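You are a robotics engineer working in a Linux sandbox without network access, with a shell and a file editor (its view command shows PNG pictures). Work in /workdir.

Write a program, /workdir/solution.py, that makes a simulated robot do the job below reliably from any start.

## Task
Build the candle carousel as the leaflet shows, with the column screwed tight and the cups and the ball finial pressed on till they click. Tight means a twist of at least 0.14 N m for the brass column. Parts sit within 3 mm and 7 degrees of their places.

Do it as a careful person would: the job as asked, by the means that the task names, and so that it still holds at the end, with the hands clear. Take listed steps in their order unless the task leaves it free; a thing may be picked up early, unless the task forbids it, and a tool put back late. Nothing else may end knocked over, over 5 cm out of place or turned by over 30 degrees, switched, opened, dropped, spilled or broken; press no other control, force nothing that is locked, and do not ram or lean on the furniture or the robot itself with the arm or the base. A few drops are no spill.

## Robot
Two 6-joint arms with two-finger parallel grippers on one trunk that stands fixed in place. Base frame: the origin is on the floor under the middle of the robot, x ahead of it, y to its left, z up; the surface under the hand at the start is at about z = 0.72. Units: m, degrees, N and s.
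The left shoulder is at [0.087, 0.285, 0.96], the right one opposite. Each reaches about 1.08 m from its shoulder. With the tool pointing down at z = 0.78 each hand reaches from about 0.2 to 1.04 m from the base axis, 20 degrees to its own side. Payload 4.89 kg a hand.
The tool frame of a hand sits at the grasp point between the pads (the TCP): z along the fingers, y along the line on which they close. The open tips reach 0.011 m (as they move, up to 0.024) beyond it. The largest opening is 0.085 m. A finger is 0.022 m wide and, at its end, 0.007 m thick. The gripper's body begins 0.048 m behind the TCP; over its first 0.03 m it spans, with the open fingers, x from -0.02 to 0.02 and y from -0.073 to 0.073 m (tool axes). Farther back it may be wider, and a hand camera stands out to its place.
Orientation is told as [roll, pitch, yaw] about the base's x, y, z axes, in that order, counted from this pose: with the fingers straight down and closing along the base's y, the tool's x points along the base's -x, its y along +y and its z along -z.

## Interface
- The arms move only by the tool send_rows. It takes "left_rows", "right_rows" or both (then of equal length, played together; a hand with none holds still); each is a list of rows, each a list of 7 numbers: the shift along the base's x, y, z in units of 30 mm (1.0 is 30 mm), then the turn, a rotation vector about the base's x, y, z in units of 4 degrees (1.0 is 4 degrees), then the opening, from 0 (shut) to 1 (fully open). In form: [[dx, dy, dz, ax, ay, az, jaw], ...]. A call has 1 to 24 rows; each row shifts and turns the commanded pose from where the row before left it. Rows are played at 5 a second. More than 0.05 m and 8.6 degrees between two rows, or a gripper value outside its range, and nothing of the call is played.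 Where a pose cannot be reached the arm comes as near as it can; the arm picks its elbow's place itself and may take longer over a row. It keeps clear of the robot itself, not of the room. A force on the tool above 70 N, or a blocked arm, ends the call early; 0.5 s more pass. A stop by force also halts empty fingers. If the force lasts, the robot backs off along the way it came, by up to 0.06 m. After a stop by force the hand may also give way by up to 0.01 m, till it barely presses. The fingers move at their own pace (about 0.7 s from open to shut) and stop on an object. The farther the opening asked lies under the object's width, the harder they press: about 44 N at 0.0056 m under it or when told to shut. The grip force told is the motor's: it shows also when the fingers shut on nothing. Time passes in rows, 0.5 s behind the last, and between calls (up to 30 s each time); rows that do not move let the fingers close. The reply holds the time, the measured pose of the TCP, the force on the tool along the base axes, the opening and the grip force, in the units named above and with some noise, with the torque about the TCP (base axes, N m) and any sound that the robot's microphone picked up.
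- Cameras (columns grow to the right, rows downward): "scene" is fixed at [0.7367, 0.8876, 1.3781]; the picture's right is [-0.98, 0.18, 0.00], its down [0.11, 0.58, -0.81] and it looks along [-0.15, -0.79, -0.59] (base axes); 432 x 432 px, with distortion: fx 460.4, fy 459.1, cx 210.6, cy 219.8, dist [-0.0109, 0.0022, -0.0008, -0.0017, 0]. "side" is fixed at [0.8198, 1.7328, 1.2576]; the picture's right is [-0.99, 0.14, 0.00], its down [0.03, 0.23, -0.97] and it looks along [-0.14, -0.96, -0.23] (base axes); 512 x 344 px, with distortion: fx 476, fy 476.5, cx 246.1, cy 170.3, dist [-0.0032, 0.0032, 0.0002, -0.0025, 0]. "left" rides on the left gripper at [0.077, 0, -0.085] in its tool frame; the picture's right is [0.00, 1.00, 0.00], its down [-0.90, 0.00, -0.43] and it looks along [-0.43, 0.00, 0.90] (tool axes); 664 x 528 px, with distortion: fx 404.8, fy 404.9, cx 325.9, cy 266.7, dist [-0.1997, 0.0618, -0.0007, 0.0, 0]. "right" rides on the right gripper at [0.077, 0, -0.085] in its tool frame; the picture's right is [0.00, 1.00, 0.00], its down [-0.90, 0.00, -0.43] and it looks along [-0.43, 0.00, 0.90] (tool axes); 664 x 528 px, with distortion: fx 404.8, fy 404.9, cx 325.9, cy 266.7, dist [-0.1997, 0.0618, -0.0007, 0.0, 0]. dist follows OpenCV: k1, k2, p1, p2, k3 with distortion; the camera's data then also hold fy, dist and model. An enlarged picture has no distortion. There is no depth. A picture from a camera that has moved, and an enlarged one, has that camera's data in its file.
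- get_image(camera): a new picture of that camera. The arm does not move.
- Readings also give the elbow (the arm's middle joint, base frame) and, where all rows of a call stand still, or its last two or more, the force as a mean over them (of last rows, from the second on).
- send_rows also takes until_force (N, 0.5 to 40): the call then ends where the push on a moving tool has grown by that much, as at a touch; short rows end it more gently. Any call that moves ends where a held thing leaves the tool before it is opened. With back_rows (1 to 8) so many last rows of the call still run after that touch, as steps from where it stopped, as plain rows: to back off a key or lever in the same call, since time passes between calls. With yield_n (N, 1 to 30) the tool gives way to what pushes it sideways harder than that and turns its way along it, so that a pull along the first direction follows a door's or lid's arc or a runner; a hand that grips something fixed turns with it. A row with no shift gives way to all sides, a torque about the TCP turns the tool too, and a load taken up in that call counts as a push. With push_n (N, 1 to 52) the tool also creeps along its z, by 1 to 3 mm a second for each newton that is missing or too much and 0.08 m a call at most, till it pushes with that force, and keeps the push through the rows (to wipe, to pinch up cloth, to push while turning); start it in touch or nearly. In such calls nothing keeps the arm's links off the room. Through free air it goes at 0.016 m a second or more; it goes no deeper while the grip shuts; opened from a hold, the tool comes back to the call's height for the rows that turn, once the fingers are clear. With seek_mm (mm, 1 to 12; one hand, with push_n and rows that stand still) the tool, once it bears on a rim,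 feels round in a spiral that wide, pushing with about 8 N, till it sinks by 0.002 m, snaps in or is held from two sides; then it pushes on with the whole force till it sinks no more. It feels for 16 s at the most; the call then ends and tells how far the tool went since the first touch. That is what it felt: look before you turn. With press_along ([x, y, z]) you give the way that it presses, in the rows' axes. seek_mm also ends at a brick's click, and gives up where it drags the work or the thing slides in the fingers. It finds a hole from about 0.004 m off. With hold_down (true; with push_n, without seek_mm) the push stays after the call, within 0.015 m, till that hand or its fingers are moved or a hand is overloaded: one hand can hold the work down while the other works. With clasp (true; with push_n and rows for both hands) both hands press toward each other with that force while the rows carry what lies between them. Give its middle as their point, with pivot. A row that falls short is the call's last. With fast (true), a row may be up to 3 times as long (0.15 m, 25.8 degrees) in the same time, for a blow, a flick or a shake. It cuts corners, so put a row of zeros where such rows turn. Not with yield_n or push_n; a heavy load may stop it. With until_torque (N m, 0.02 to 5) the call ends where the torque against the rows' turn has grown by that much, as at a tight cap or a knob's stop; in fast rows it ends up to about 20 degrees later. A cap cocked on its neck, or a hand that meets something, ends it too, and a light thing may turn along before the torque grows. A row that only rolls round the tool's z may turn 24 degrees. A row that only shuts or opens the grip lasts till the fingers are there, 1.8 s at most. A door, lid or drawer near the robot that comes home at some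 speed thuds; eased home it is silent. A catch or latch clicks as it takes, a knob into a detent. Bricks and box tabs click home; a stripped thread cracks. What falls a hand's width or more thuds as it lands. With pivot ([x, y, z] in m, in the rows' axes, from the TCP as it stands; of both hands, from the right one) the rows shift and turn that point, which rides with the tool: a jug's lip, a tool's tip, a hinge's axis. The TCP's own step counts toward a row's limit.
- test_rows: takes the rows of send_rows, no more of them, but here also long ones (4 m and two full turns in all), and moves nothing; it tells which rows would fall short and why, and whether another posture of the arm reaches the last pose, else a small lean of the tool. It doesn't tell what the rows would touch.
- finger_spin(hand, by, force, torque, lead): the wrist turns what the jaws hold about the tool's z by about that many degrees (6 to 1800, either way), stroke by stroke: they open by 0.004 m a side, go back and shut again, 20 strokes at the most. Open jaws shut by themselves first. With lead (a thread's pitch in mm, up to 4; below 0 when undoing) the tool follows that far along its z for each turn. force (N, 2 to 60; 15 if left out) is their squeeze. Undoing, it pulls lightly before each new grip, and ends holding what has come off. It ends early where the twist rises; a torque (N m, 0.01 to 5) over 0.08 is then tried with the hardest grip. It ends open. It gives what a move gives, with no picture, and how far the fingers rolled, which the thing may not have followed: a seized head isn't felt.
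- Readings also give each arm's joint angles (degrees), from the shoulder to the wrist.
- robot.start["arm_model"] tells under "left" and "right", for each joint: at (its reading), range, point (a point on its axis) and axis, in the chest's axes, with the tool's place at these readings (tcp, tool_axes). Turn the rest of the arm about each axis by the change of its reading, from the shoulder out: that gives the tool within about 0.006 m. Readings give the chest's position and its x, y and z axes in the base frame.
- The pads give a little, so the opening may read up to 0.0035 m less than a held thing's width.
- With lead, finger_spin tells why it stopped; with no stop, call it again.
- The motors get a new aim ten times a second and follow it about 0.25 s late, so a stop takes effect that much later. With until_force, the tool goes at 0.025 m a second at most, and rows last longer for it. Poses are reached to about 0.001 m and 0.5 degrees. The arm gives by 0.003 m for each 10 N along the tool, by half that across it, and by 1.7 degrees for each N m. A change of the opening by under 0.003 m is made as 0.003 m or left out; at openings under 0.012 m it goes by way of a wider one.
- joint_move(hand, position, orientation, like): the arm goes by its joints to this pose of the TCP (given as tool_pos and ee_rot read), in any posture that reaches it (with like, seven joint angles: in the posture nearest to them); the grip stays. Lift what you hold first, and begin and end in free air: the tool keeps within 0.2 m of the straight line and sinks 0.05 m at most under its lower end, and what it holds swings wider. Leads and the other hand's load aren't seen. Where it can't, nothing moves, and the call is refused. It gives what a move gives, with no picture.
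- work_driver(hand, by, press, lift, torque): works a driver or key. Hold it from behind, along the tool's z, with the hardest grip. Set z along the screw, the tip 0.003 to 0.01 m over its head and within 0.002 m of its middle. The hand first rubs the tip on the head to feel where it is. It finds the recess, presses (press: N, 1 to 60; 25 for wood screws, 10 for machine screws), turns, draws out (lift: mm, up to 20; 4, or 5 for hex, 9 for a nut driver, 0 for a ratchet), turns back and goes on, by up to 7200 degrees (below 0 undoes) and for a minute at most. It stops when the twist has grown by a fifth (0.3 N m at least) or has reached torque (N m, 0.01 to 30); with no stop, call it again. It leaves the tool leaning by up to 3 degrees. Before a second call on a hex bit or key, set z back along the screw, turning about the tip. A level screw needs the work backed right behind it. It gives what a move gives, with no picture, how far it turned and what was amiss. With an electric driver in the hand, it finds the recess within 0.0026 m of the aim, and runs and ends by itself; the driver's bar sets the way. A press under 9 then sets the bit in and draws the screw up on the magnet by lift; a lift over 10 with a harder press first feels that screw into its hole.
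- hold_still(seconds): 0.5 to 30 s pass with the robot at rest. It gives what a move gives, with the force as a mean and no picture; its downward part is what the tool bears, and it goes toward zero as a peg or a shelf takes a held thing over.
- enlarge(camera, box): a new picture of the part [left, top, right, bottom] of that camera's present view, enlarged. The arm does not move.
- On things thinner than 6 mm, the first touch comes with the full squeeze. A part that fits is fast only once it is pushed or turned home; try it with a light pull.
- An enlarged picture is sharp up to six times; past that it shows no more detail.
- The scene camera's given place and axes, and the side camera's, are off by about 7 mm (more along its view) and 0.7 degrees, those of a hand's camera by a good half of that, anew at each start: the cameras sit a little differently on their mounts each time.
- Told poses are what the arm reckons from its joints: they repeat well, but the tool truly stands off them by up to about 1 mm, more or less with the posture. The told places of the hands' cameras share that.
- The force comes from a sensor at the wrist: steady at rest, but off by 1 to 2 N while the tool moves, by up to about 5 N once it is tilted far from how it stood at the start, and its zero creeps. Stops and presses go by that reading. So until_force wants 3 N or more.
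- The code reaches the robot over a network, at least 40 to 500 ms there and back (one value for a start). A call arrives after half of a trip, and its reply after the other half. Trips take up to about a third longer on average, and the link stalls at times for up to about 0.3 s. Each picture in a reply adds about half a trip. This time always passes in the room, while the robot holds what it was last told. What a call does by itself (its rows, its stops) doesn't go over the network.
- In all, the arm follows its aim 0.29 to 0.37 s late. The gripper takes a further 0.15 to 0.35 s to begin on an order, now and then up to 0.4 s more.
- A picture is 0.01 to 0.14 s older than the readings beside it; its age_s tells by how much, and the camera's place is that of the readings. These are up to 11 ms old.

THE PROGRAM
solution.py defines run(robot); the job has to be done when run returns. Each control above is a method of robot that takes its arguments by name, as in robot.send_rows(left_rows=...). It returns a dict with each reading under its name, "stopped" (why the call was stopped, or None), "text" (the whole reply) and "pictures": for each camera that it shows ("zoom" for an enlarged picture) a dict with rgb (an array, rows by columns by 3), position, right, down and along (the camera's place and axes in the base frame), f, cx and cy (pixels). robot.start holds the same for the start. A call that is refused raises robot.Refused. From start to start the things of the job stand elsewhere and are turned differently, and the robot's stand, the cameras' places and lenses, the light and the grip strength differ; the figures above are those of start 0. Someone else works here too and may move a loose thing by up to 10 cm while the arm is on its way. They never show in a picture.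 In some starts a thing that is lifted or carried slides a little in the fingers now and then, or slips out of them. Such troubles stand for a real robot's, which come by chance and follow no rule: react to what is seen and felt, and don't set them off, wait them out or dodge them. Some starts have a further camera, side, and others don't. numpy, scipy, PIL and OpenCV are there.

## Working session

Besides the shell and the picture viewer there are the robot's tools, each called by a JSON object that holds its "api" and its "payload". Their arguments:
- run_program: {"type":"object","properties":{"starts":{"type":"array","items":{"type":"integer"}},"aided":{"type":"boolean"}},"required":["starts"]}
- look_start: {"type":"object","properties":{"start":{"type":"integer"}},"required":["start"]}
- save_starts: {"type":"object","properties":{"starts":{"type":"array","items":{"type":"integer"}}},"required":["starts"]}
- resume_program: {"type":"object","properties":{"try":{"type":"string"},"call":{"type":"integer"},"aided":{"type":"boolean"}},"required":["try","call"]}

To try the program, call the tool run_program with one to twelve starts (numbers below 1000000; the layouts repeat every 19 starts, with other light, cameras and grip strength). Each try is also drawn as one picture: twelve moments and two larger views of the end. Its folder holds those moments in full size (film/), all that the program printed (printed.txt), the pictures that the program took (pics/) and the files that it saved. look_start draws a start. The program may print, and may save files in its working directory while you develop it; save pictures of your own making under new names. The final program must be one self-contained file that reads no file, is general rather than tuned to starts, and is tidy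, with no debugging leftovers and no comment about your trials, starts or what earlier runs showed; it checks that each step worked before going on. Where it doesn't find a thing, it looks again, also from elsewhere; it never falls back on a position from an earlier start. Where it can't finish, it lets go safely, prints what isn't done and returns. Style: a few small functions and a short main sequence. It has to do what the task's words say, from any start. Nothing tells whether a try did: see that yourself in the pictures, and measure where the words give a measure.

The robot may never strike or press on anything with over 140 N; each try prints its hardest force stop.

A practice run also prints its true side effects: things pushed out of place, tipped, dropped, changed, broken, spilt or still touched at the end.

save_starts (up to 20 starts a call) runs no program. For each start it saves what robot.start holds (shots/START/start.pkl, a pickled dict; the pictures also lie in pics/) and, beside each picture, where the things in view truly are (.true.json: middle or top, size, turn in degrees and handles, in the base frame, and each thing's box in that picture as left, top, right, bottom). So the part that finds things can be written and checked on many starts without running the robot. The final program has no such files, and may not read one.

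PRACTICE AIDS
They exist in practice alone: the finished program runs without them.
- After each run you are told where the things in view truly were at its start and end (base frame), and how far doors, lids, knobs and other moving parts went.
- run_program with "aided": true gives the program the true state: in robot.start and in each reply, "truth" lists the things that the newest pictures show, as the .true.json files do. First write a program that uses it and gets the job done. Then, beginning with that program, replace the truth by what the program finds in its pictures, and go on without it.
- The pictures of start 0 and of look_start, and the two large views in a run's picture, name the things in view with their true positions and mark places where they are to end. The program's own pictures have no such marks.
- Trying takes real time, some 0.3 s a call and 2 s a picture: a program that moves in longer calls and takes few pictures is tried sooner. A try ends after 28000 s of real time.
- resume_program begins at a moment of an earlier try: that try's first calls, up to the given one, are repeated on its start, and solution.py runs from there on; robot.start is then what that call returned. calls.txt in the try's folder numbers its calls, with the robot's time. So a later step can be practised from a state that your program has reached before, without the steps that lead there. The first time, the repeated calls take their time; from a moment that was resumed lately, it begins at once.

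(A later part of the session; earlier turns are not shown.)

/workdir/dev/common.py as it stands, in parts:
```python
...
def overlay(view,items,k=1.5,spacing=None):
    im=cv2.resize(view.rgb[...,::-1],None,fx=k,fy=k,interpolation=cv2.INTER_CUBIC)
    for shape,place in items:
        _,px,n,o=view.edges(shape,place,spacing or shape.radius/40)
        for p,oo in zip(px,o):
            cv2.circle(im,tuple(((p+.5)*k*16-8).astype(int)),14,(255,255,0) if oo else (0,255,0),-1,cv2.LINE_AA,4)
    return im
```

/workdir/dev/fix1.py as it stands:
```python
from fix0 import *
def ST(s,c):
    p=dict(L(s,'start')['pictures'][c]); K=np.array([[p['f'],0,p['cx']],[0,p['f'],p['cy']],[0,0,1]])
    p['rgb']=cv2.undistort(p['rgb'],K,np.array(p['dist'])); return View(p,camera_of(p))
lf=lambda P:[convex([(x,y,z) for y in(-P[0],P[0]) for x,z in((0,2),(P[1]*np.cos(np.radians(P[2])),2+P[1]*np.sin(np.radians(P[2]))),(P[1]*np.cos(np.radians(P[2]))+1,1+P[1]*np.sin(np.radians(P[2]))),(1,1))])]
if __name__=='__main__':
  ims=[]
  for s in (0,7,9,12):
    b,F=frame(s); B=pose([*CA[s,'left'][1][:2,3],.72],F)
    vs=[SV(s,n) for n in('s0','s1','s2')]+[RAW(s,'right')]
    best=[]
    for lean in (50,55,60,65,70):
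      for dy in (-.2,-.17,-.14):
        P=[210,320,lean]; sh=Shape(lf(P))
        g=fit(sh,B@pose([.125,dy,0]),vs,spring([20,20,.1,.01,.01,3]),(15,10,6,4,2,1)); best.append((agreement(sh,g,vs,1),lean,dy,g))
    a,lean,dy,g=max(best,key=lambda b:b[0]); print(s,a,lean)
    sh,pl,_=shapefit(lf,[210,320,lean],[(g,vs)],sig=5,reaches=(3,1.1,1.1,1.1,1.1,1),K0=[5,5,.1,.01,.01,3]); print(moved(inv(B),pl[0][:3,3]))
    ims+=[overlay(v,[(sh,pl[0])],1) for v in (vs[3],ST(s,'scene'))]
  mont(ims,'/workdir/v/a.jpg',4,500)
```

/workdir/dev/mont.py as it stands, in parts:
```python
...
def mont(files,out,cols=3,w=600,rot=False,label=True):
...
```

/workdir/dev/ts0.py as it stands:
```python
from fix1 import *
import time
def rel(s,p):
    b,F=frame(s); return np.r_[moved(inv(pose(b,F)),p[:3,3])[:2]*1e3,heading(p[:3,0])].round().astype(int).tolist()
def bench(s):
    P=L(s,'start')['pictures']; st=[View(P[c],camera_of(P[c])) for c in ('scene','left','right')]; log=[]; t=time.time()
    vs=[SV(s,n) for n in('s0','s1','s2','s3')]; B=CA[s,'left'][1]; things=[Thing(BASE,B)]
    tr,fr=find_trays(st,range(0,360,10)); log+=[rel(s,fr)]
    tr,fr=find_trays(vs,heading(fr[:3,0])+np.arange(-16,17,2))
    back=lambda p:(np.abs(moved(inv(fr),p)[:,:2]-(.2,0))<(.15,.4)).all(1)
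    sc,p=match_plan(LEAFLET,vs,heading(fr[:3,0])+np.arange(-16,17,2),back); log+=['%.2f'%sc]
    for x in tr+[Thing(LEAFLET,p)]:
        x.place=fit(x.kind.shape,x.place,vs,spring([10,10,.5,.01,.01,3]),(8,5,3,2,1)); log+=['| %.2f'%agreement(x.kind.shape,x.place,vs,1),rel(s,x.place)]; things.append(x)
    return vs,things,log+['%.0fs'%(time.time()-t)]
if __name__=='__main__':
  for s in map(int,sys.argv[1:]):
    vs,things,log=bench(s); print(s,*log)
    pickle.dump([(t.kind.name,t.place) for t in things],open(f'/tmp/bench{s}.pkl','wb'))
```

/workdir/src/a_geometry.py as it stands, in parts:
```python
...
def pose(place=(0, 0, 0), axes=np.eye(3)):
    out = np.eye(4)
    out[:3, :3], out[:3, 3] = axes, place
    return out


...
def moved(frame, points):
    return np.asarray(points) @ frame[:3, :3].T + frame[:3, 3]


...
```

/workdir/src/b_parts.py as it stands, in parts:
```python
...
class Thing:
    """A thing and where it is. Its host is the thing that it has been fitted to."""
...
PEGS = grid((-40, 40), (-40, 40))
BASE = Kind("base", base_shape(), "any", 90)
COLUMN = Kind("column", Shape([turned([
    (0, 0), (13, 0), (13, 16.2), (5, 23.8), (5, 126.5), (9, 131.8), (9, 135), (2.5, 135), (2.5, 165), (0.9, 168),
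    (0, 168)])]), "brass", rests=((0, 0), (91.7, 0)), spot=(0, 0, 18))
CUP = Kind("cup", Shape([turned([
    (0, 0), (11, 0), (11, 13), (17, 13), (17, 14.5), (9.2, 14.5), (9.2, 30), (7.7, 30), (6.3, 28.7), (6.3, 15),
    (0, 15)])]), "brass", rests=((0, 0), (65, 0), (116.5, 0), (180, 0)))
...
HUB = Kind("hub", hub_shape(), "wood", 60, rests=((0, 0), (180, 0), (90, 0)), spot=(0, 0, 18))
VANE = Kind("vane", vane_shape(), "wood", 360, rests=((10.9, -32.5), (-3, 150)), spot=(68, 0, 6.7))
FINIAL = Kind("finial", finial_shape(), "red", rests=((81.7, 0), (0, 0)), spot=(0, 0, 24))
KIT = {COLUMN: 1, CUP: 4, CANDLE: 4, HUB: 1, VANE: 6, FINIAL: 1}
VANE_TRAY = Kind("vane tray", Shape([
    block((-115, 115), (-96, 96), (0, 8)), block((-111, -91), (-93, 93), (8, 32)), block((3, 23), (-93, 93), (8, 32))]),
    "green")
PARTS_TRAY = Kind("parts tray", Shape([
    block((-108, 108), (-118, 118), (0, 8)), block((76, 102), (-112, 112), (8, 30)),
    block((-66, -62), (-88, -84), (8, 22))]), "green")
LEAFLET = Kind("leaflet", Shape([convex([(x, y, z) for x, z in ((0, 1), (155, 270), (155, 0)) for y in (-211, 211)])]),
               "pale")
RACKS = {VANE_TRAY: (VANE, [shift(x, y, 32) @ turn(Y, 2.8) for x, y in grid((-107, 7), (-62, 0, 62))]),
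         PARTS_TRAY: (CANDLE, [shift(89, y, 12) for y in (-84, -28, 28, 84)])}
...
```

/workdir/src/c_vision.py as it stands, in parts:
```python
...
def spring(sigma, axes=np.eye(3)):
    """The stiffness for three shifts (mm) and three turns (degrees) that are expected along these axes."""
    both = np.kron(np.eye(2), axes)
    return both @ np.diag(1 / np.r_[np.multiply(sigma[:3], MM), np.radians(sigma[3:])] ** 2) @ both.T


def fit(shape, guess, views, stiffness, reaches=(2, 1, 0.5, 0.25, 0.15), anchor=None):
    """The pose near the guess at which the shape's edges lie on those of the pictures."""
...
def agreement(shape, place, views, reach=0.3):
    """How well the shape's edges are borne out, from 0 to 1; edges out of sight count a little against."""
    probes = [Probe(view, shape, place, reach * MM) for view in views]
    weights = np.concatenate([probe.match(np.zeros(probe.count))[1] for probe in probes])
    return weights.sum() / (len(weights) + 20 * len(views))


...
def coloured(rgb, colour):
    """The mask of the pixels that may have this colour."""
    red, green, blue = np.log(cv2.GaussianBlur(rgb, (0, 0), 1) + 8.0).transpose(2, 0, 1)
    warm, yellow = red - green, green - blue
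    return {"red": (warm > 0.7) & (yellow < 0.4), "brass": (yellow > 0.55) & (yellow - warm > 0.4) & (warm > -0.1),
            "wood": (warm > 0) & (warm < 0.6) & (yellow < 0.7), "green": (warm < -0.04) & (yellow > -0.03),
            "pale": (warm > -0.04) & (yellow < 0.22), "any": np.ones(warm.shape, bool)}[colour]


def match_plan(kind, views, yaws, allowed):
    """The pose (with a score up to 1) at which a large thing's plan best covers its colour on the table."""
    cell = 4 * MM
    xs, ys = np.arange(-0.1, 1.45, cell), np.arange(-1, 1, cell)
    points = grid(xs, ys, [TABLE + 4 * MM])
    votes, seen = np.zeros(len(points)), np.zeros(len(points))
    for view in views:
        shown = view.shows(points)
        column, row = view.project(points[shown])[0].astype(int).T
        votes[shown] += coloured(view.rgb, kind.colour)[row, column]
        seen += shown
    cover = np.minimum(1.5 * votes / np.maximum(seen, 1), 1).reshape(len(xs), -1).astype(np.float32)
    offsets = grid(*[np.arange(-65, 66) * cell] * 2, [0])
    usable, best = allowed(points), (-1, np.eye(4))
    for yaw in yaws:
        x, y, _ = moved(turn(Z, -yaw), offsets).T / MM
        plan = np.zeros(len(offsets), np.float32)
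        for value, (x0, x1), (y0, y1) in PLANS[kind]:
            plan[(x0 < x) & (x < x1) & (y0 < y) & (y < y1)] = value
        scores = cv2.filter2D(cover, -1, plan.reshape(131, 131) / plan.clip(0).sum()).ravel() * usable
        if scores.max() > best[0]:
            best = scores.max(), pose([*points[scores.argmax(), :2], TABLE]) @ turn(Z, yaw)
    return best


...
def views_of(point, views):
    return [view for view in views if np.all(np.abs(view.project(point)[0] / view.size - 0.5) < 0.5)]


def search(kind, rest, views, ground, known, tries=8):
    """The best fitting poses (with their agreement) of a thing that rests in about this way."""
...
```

View /workdir/v/a.jpg

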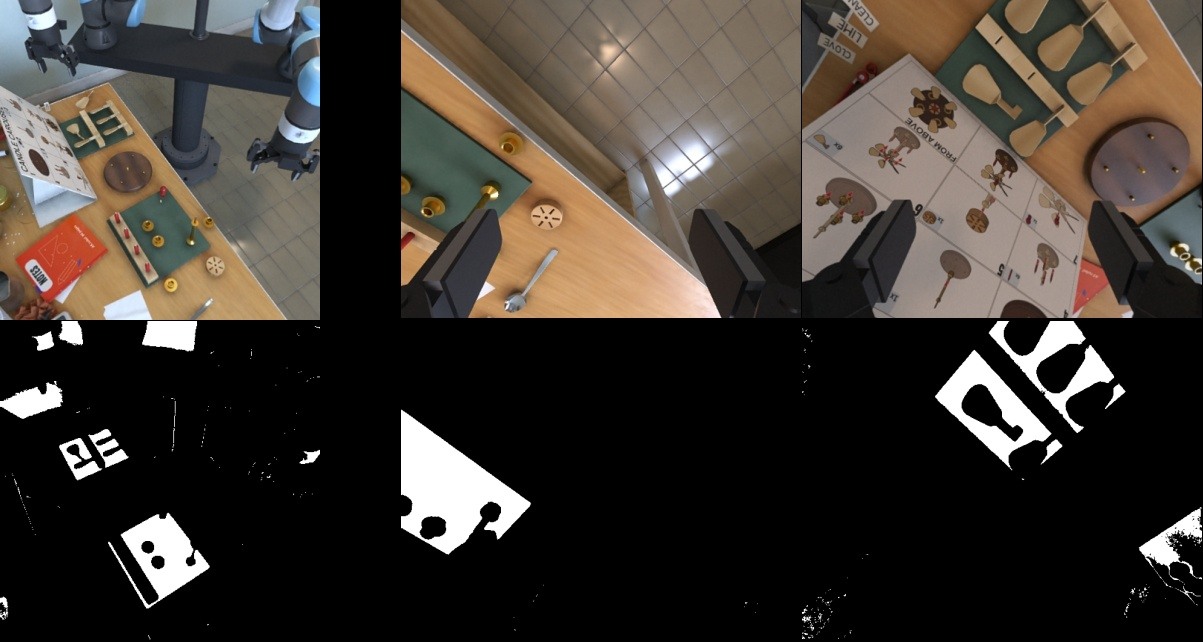

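```bash
cd /workdir && python - <<'E'
p='/workdir/src/c_vision.py'; s=open(p).read()
i=s.index('    return {"red"'); j=s.index('def match_plan')
s=s[:i]+'''    return {"red": (warm > 0.7) & (yellow < 0.4),
            "brass": (yellow > 0.55) & (yellow - warm > 0.4) & (warm > -0.1),
            "wood": (warm > 0) & (warm < 0.6) & (yellow < 0.7),
            "green": (warm < -0.04) & (yellow > -0.03) & ((green < 4.9) | (warm < -0.15)),
            "pale": (warm > -0.04) & (yellow < 0.22),
            "brown": warm > 0}[colour]


'''+s[j:]
open(p,'w').write(s)
E
sed -i 's/base_shape(), "any", 90/base_shape(), "brown", 90/' src/b_parts.py
cat > dev/ts1.py <<'E'
from ts0 import *
KN={k.name:k for k in (BASE,VANE_TRAY,PARTS_TRAY,LEAFLET)}
def parts(s):
    vs=[SV(s,n) for n in('s0','s1','s2','s3')]; fx=[Thing(KN[n],p) for n,p in pickle.load(open(f'/tmp/bench{s}.pkl','rb'))]
    fr=pose((fx[1].place+fx[2].place)[:3,3]/2,fx[2].place[:3,:3]); things=[fx[0]]; log=[]
    def ground(p):
        l=moved(inv(fr),p); h=np.where((np.abs(l[:,:2]-(-.01,0))<(.17,.52)).all(1),TABLE,np.nan)
        for t,v in ((fx[1],TABLE+.008),(fx[2],TABLE+.008),(fx[3],np.nan)):
            sh=t.kind.shape; h[(np.abs(moved(inv(t.place),p)-sh.middle)<np.ptp(sh.points,axis=0)/2)[:,:2].all(1)]=v
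        return h
    t0=time.time()
    for tr in fx[1:3]:
        k,homes=RACKS[tr.kind]; a=[]
        for h in homes:
            g=tr.place@h; seen=views_of(moved(g,k.spot),vs)
            if not seen: a.append(-1); continue
            p=fit(k.shape,g,seen,spring([2,2,1,2,2,2]),(2,1,.5)); a.append(agreement(k.shape,p,seen))
            if a[-1]>.3: things.append(Thing(k,p))
        log+=[k.name,np.round(a,2).tolist()]
    for k in (COLUMN,CUP,HUB,VANE,FINIAL):
        for rest in k.rests:
            need=KIT[k]-sum(t.kind is k for t in things)
            if not need: break
            r=search(k,rest,vs,ground,things,tries=5+2*need); o=[]
            for a,p in r:
                if any(norm(moved(p,k.spot)-moved(t.place,t.kind.spot))<.015 for t in things): continue
                ok=a>.3 and need>0; o.append('%.2f%s'%(a,'*'*int(ok)))
                if ok: things.append(Thing(k,p)); need-=1
                else: break
            log+=[k.name[:3]+':'+','.join(o)]
    print(s,*log,'%.0fs'%(time.time()-t0),flush=True)
    pickle.dump([(t.kind.name,t.place) for t in things+fx[1:]],open(f'/tmp/things{s}.pkl','wb'))
    return vs,things
if __name__=='__main__':
  for s in map(int,sys.argv[1:]):
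    vs,things=parts(s)
    mont([overlay(v,[(t.kind.shape,t.place) for t in things],1,2*MM) for v in vs],f'/workdir/v/p{s}.jpg',4,500)
E
cd dev && export OMP_NUM_THREADS=1 OPENBLAS_NUM_THREADS=1 && (python ts1.py $(seq 0 2 18) > /tmp/o1 2>&1 & python ts1.py $(seq 1 2 18) > /tmp/o2 2>&1; wait; cat /tmp/o1 /tmp/o2 | sort -n)
```

```text
0 candle [0.33, 0.28, 0.45, 0.44] vane [0.54, 0.59, 0.6, 0.54, 0.09, 0.16] col:0.41*,0.23 cup:0.43*,0.42*,0.42*,0.41*,0.23 hub:0.44*,0.25 van:0.62*,0.61*,0.32 fin:0.42*,0.26 12s
1 candle [0.3, -1.0, -1.0, -1.0] vane [0.6, 0.62, 0.6, 0.1, 0.57, 0.59] col:0.47*,0.19 cup:0.55*,0.52*,0.52*,0.48* hub:0.53*,0.27 van:0.61*,0.37 fin:0.35*,0.34 12s
2 candle [0.44, 0.39, 0.4, 0.42] vane [0.48, 0.47, 0.47, 0.1, 0.47, 0.13] col:0.42*,0.19 cup:0.45*,0.42*,0.41*,0.40* hub:0.52*,0.25 van:0.46*,0.45*,0.31 fin:0.39*,0.20 13s
3 candle [0.12, 0.43, -1.0, -1.0] vane [0.63, 0.59, 0.09, 0.2, 0.53, 0.12] col:0.53*,0.22 cup:0.60*,0.58*,0.57*,0.56* hub:0.60*,0.25 van:0.64*,0.60*,0.56*,0.34 fin:0.35*,0.25 12s
4 candle [0.33, 0.49, 0.46, 0.51] vane [0.6, 0.61, 0.16, 0.14, 0.11, 0.15] col:0.62*,0.17 cup:0.65*,0.61*,0.60*,0.60* hub:0.59*,0.18 van:0.67*,0.67*,0.61*,0.59*,0.39 fin:0.73*,0.39 12s
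5 candle [0.52, 0.18, -1.0, -1.0] vane [0.61, 0.6, 0.64, 0.15, 0.12, 0.58] col:0.52*,0.17 cup:0.59*,0.58*,0.57*,0.30 cup:0.50* hub:0.58*,0.27 van:0.69*,0.66*,0.36 fin:0.60*,0.26 12s
6 candle [0.46, 0.36, 0.34, 0.37] vane [0.58, 0.62, 0.6, 0.56, 0.56, 0.57] col:0.43*,0.15 cup:0.52*,0.51*,0.49*,0.47* hub:0.48*,0.26 fin:0.40*,0.23 4s
7 candle [0.48, 0.47, 0.46, 0.47] vane [0.59, 0.6, 0.09, 0.57, 0.58, 0.59] col:0.53*,0.20 cup:0.56*,0.54*,0.54*,0.53* hub:0.60*,0.24 van:0.62*,0.34 fin:0.50*,0.27 13s
8 candle [-1, -1, -1, -1] vane [0.61, 0.61, 0.6, 0.1, 0.12, 0.54] col:0.54*,0.23 cup:0.59*,0.58*,0.57* cup:0.21 cup:0.21 cup:0.28 hub:0.53*,0.26 van:0.63*,0.62*,0.33 fin:0.70*,0.32 12s
9 candle [0.46, 0.47, 0.47, 0.48] vane [0.52, 0.56, 0.11, 0.52, 0.54, 0.11] col:0.56*,0.22 cup:0.57*,0.55*,0.54*,0.52* hub:0.59* van:0.54*,0.49*,0.33 fin:0.61*,0.30 12s
10 candle [0.5, 0.46, 0.47, 0.42] vane [0.12, 0.55, 0.55, 0.09, 0.52, 0.54] col:0.57*,0.21 cup:0.61*,0.60*,0.58*,0.52* hub:0.25 hub:0.22 hub:0.27 van:0.59*,0.57*,0.34 fin:0.67*,0.25 26s
11 candle [0.54, 0.09, 0.36, -1.0] vane [0.59, 0.57, 0.14, 0.13, 0.09, 0.12] col:0.57*,0.21 cup:0.60*,0.59*,0.58*,0.58* hub:0.56*,0.27 van:0.66*,0.64*,0.60*,0.55*,0.37 fin:0.64*,0.28 11s
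12 candle [0.34, 0.43, 0.36, 0.44] vane [0.61, 0.61, 0.09, 0.56, 0.56, 0.56] col:0.48*,0.16 cup:0.55*,0.51*,0.46*,0.24 cup:0.52* hub:0.54*,0.25 van:0.30*,0.26 fin:0.55*,0.24 13s
13 candle [0.31, -1.0, -1.0, -1.0] vane [0.59, 0.55, 0.56, 0.11, 0.5, 0.5] col:0.47*,0.20 cup:0.54*,0.52*,0.52*,0.51* hub:0.53*,0.22 van:0.56*,0.31 fin:0.55*,0.27 12s
14 candle [0.39, 0.37, 0.42, 0.38] vane [0.42, 0.42, 0.45, 0.08, 0.43, 0.47] col:0.33*,0.20 cup:0.40*,0.38*,0.37*,0.35* hub:0.56* van:0.44*,0.39 fin:0.45*,0.20 12s
15 candle [0.44, 0.42, 0.4, 0.41] vane [0.55, 0.62, 0.59, 0.12, 0.08, 0.15] col:0.41*,0.19 cup:0.44*,0.43*,0.41*,0.41* hub:0.41*,0.27 van:0.65*,0.58*,0.54*,0.35 fin:0.58*,0.31 12s
16 candle [0.49, 0.49, 0.51, 0.52] vane [0.58, 0.62, 0.6, 0.12, 0.6, 0.59] col:0.64*,0.24 cup:0.60*,0.60*,0.58* cup:0.13 cup:0.15 cup: hub:0.60*,0.27 van:0.59*,0.34 fin:0.60*,0.36 15s
17 candle [0.37, -1.0, -1.0, -1.0] vane [0.59, 0.61, 0.1, 0.12, 0.55, 0.56] col:0.57*,0.18 cup:0.60*,0.59*,0.58*,0.27 cup:0.60*,0.23 hub:0.58*,0.24 van:0.62*,0.57*,0.37 fin:0.71*,0.31 11s
18 candle [-1, -1, -1, -1] vane [0.63, 0.63, 0.1, 0.59, 0.6, 0.6] col:0.55*,0.18 cup:0.58*,0.58*,0.58*,0.57* hub:0.44*,0.28 van:0.63*,0.34 fin:0.60*,0.28 10s
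```

```bash
cd /workdir && python -c "
import cv2,numpy as np
cv2.imwrite('v/a.jpg',np.vstack([cv2.imread(f'v/p{s}.jpg') for s in (12,10,16,14)]))"
```

```text
(no output)
```

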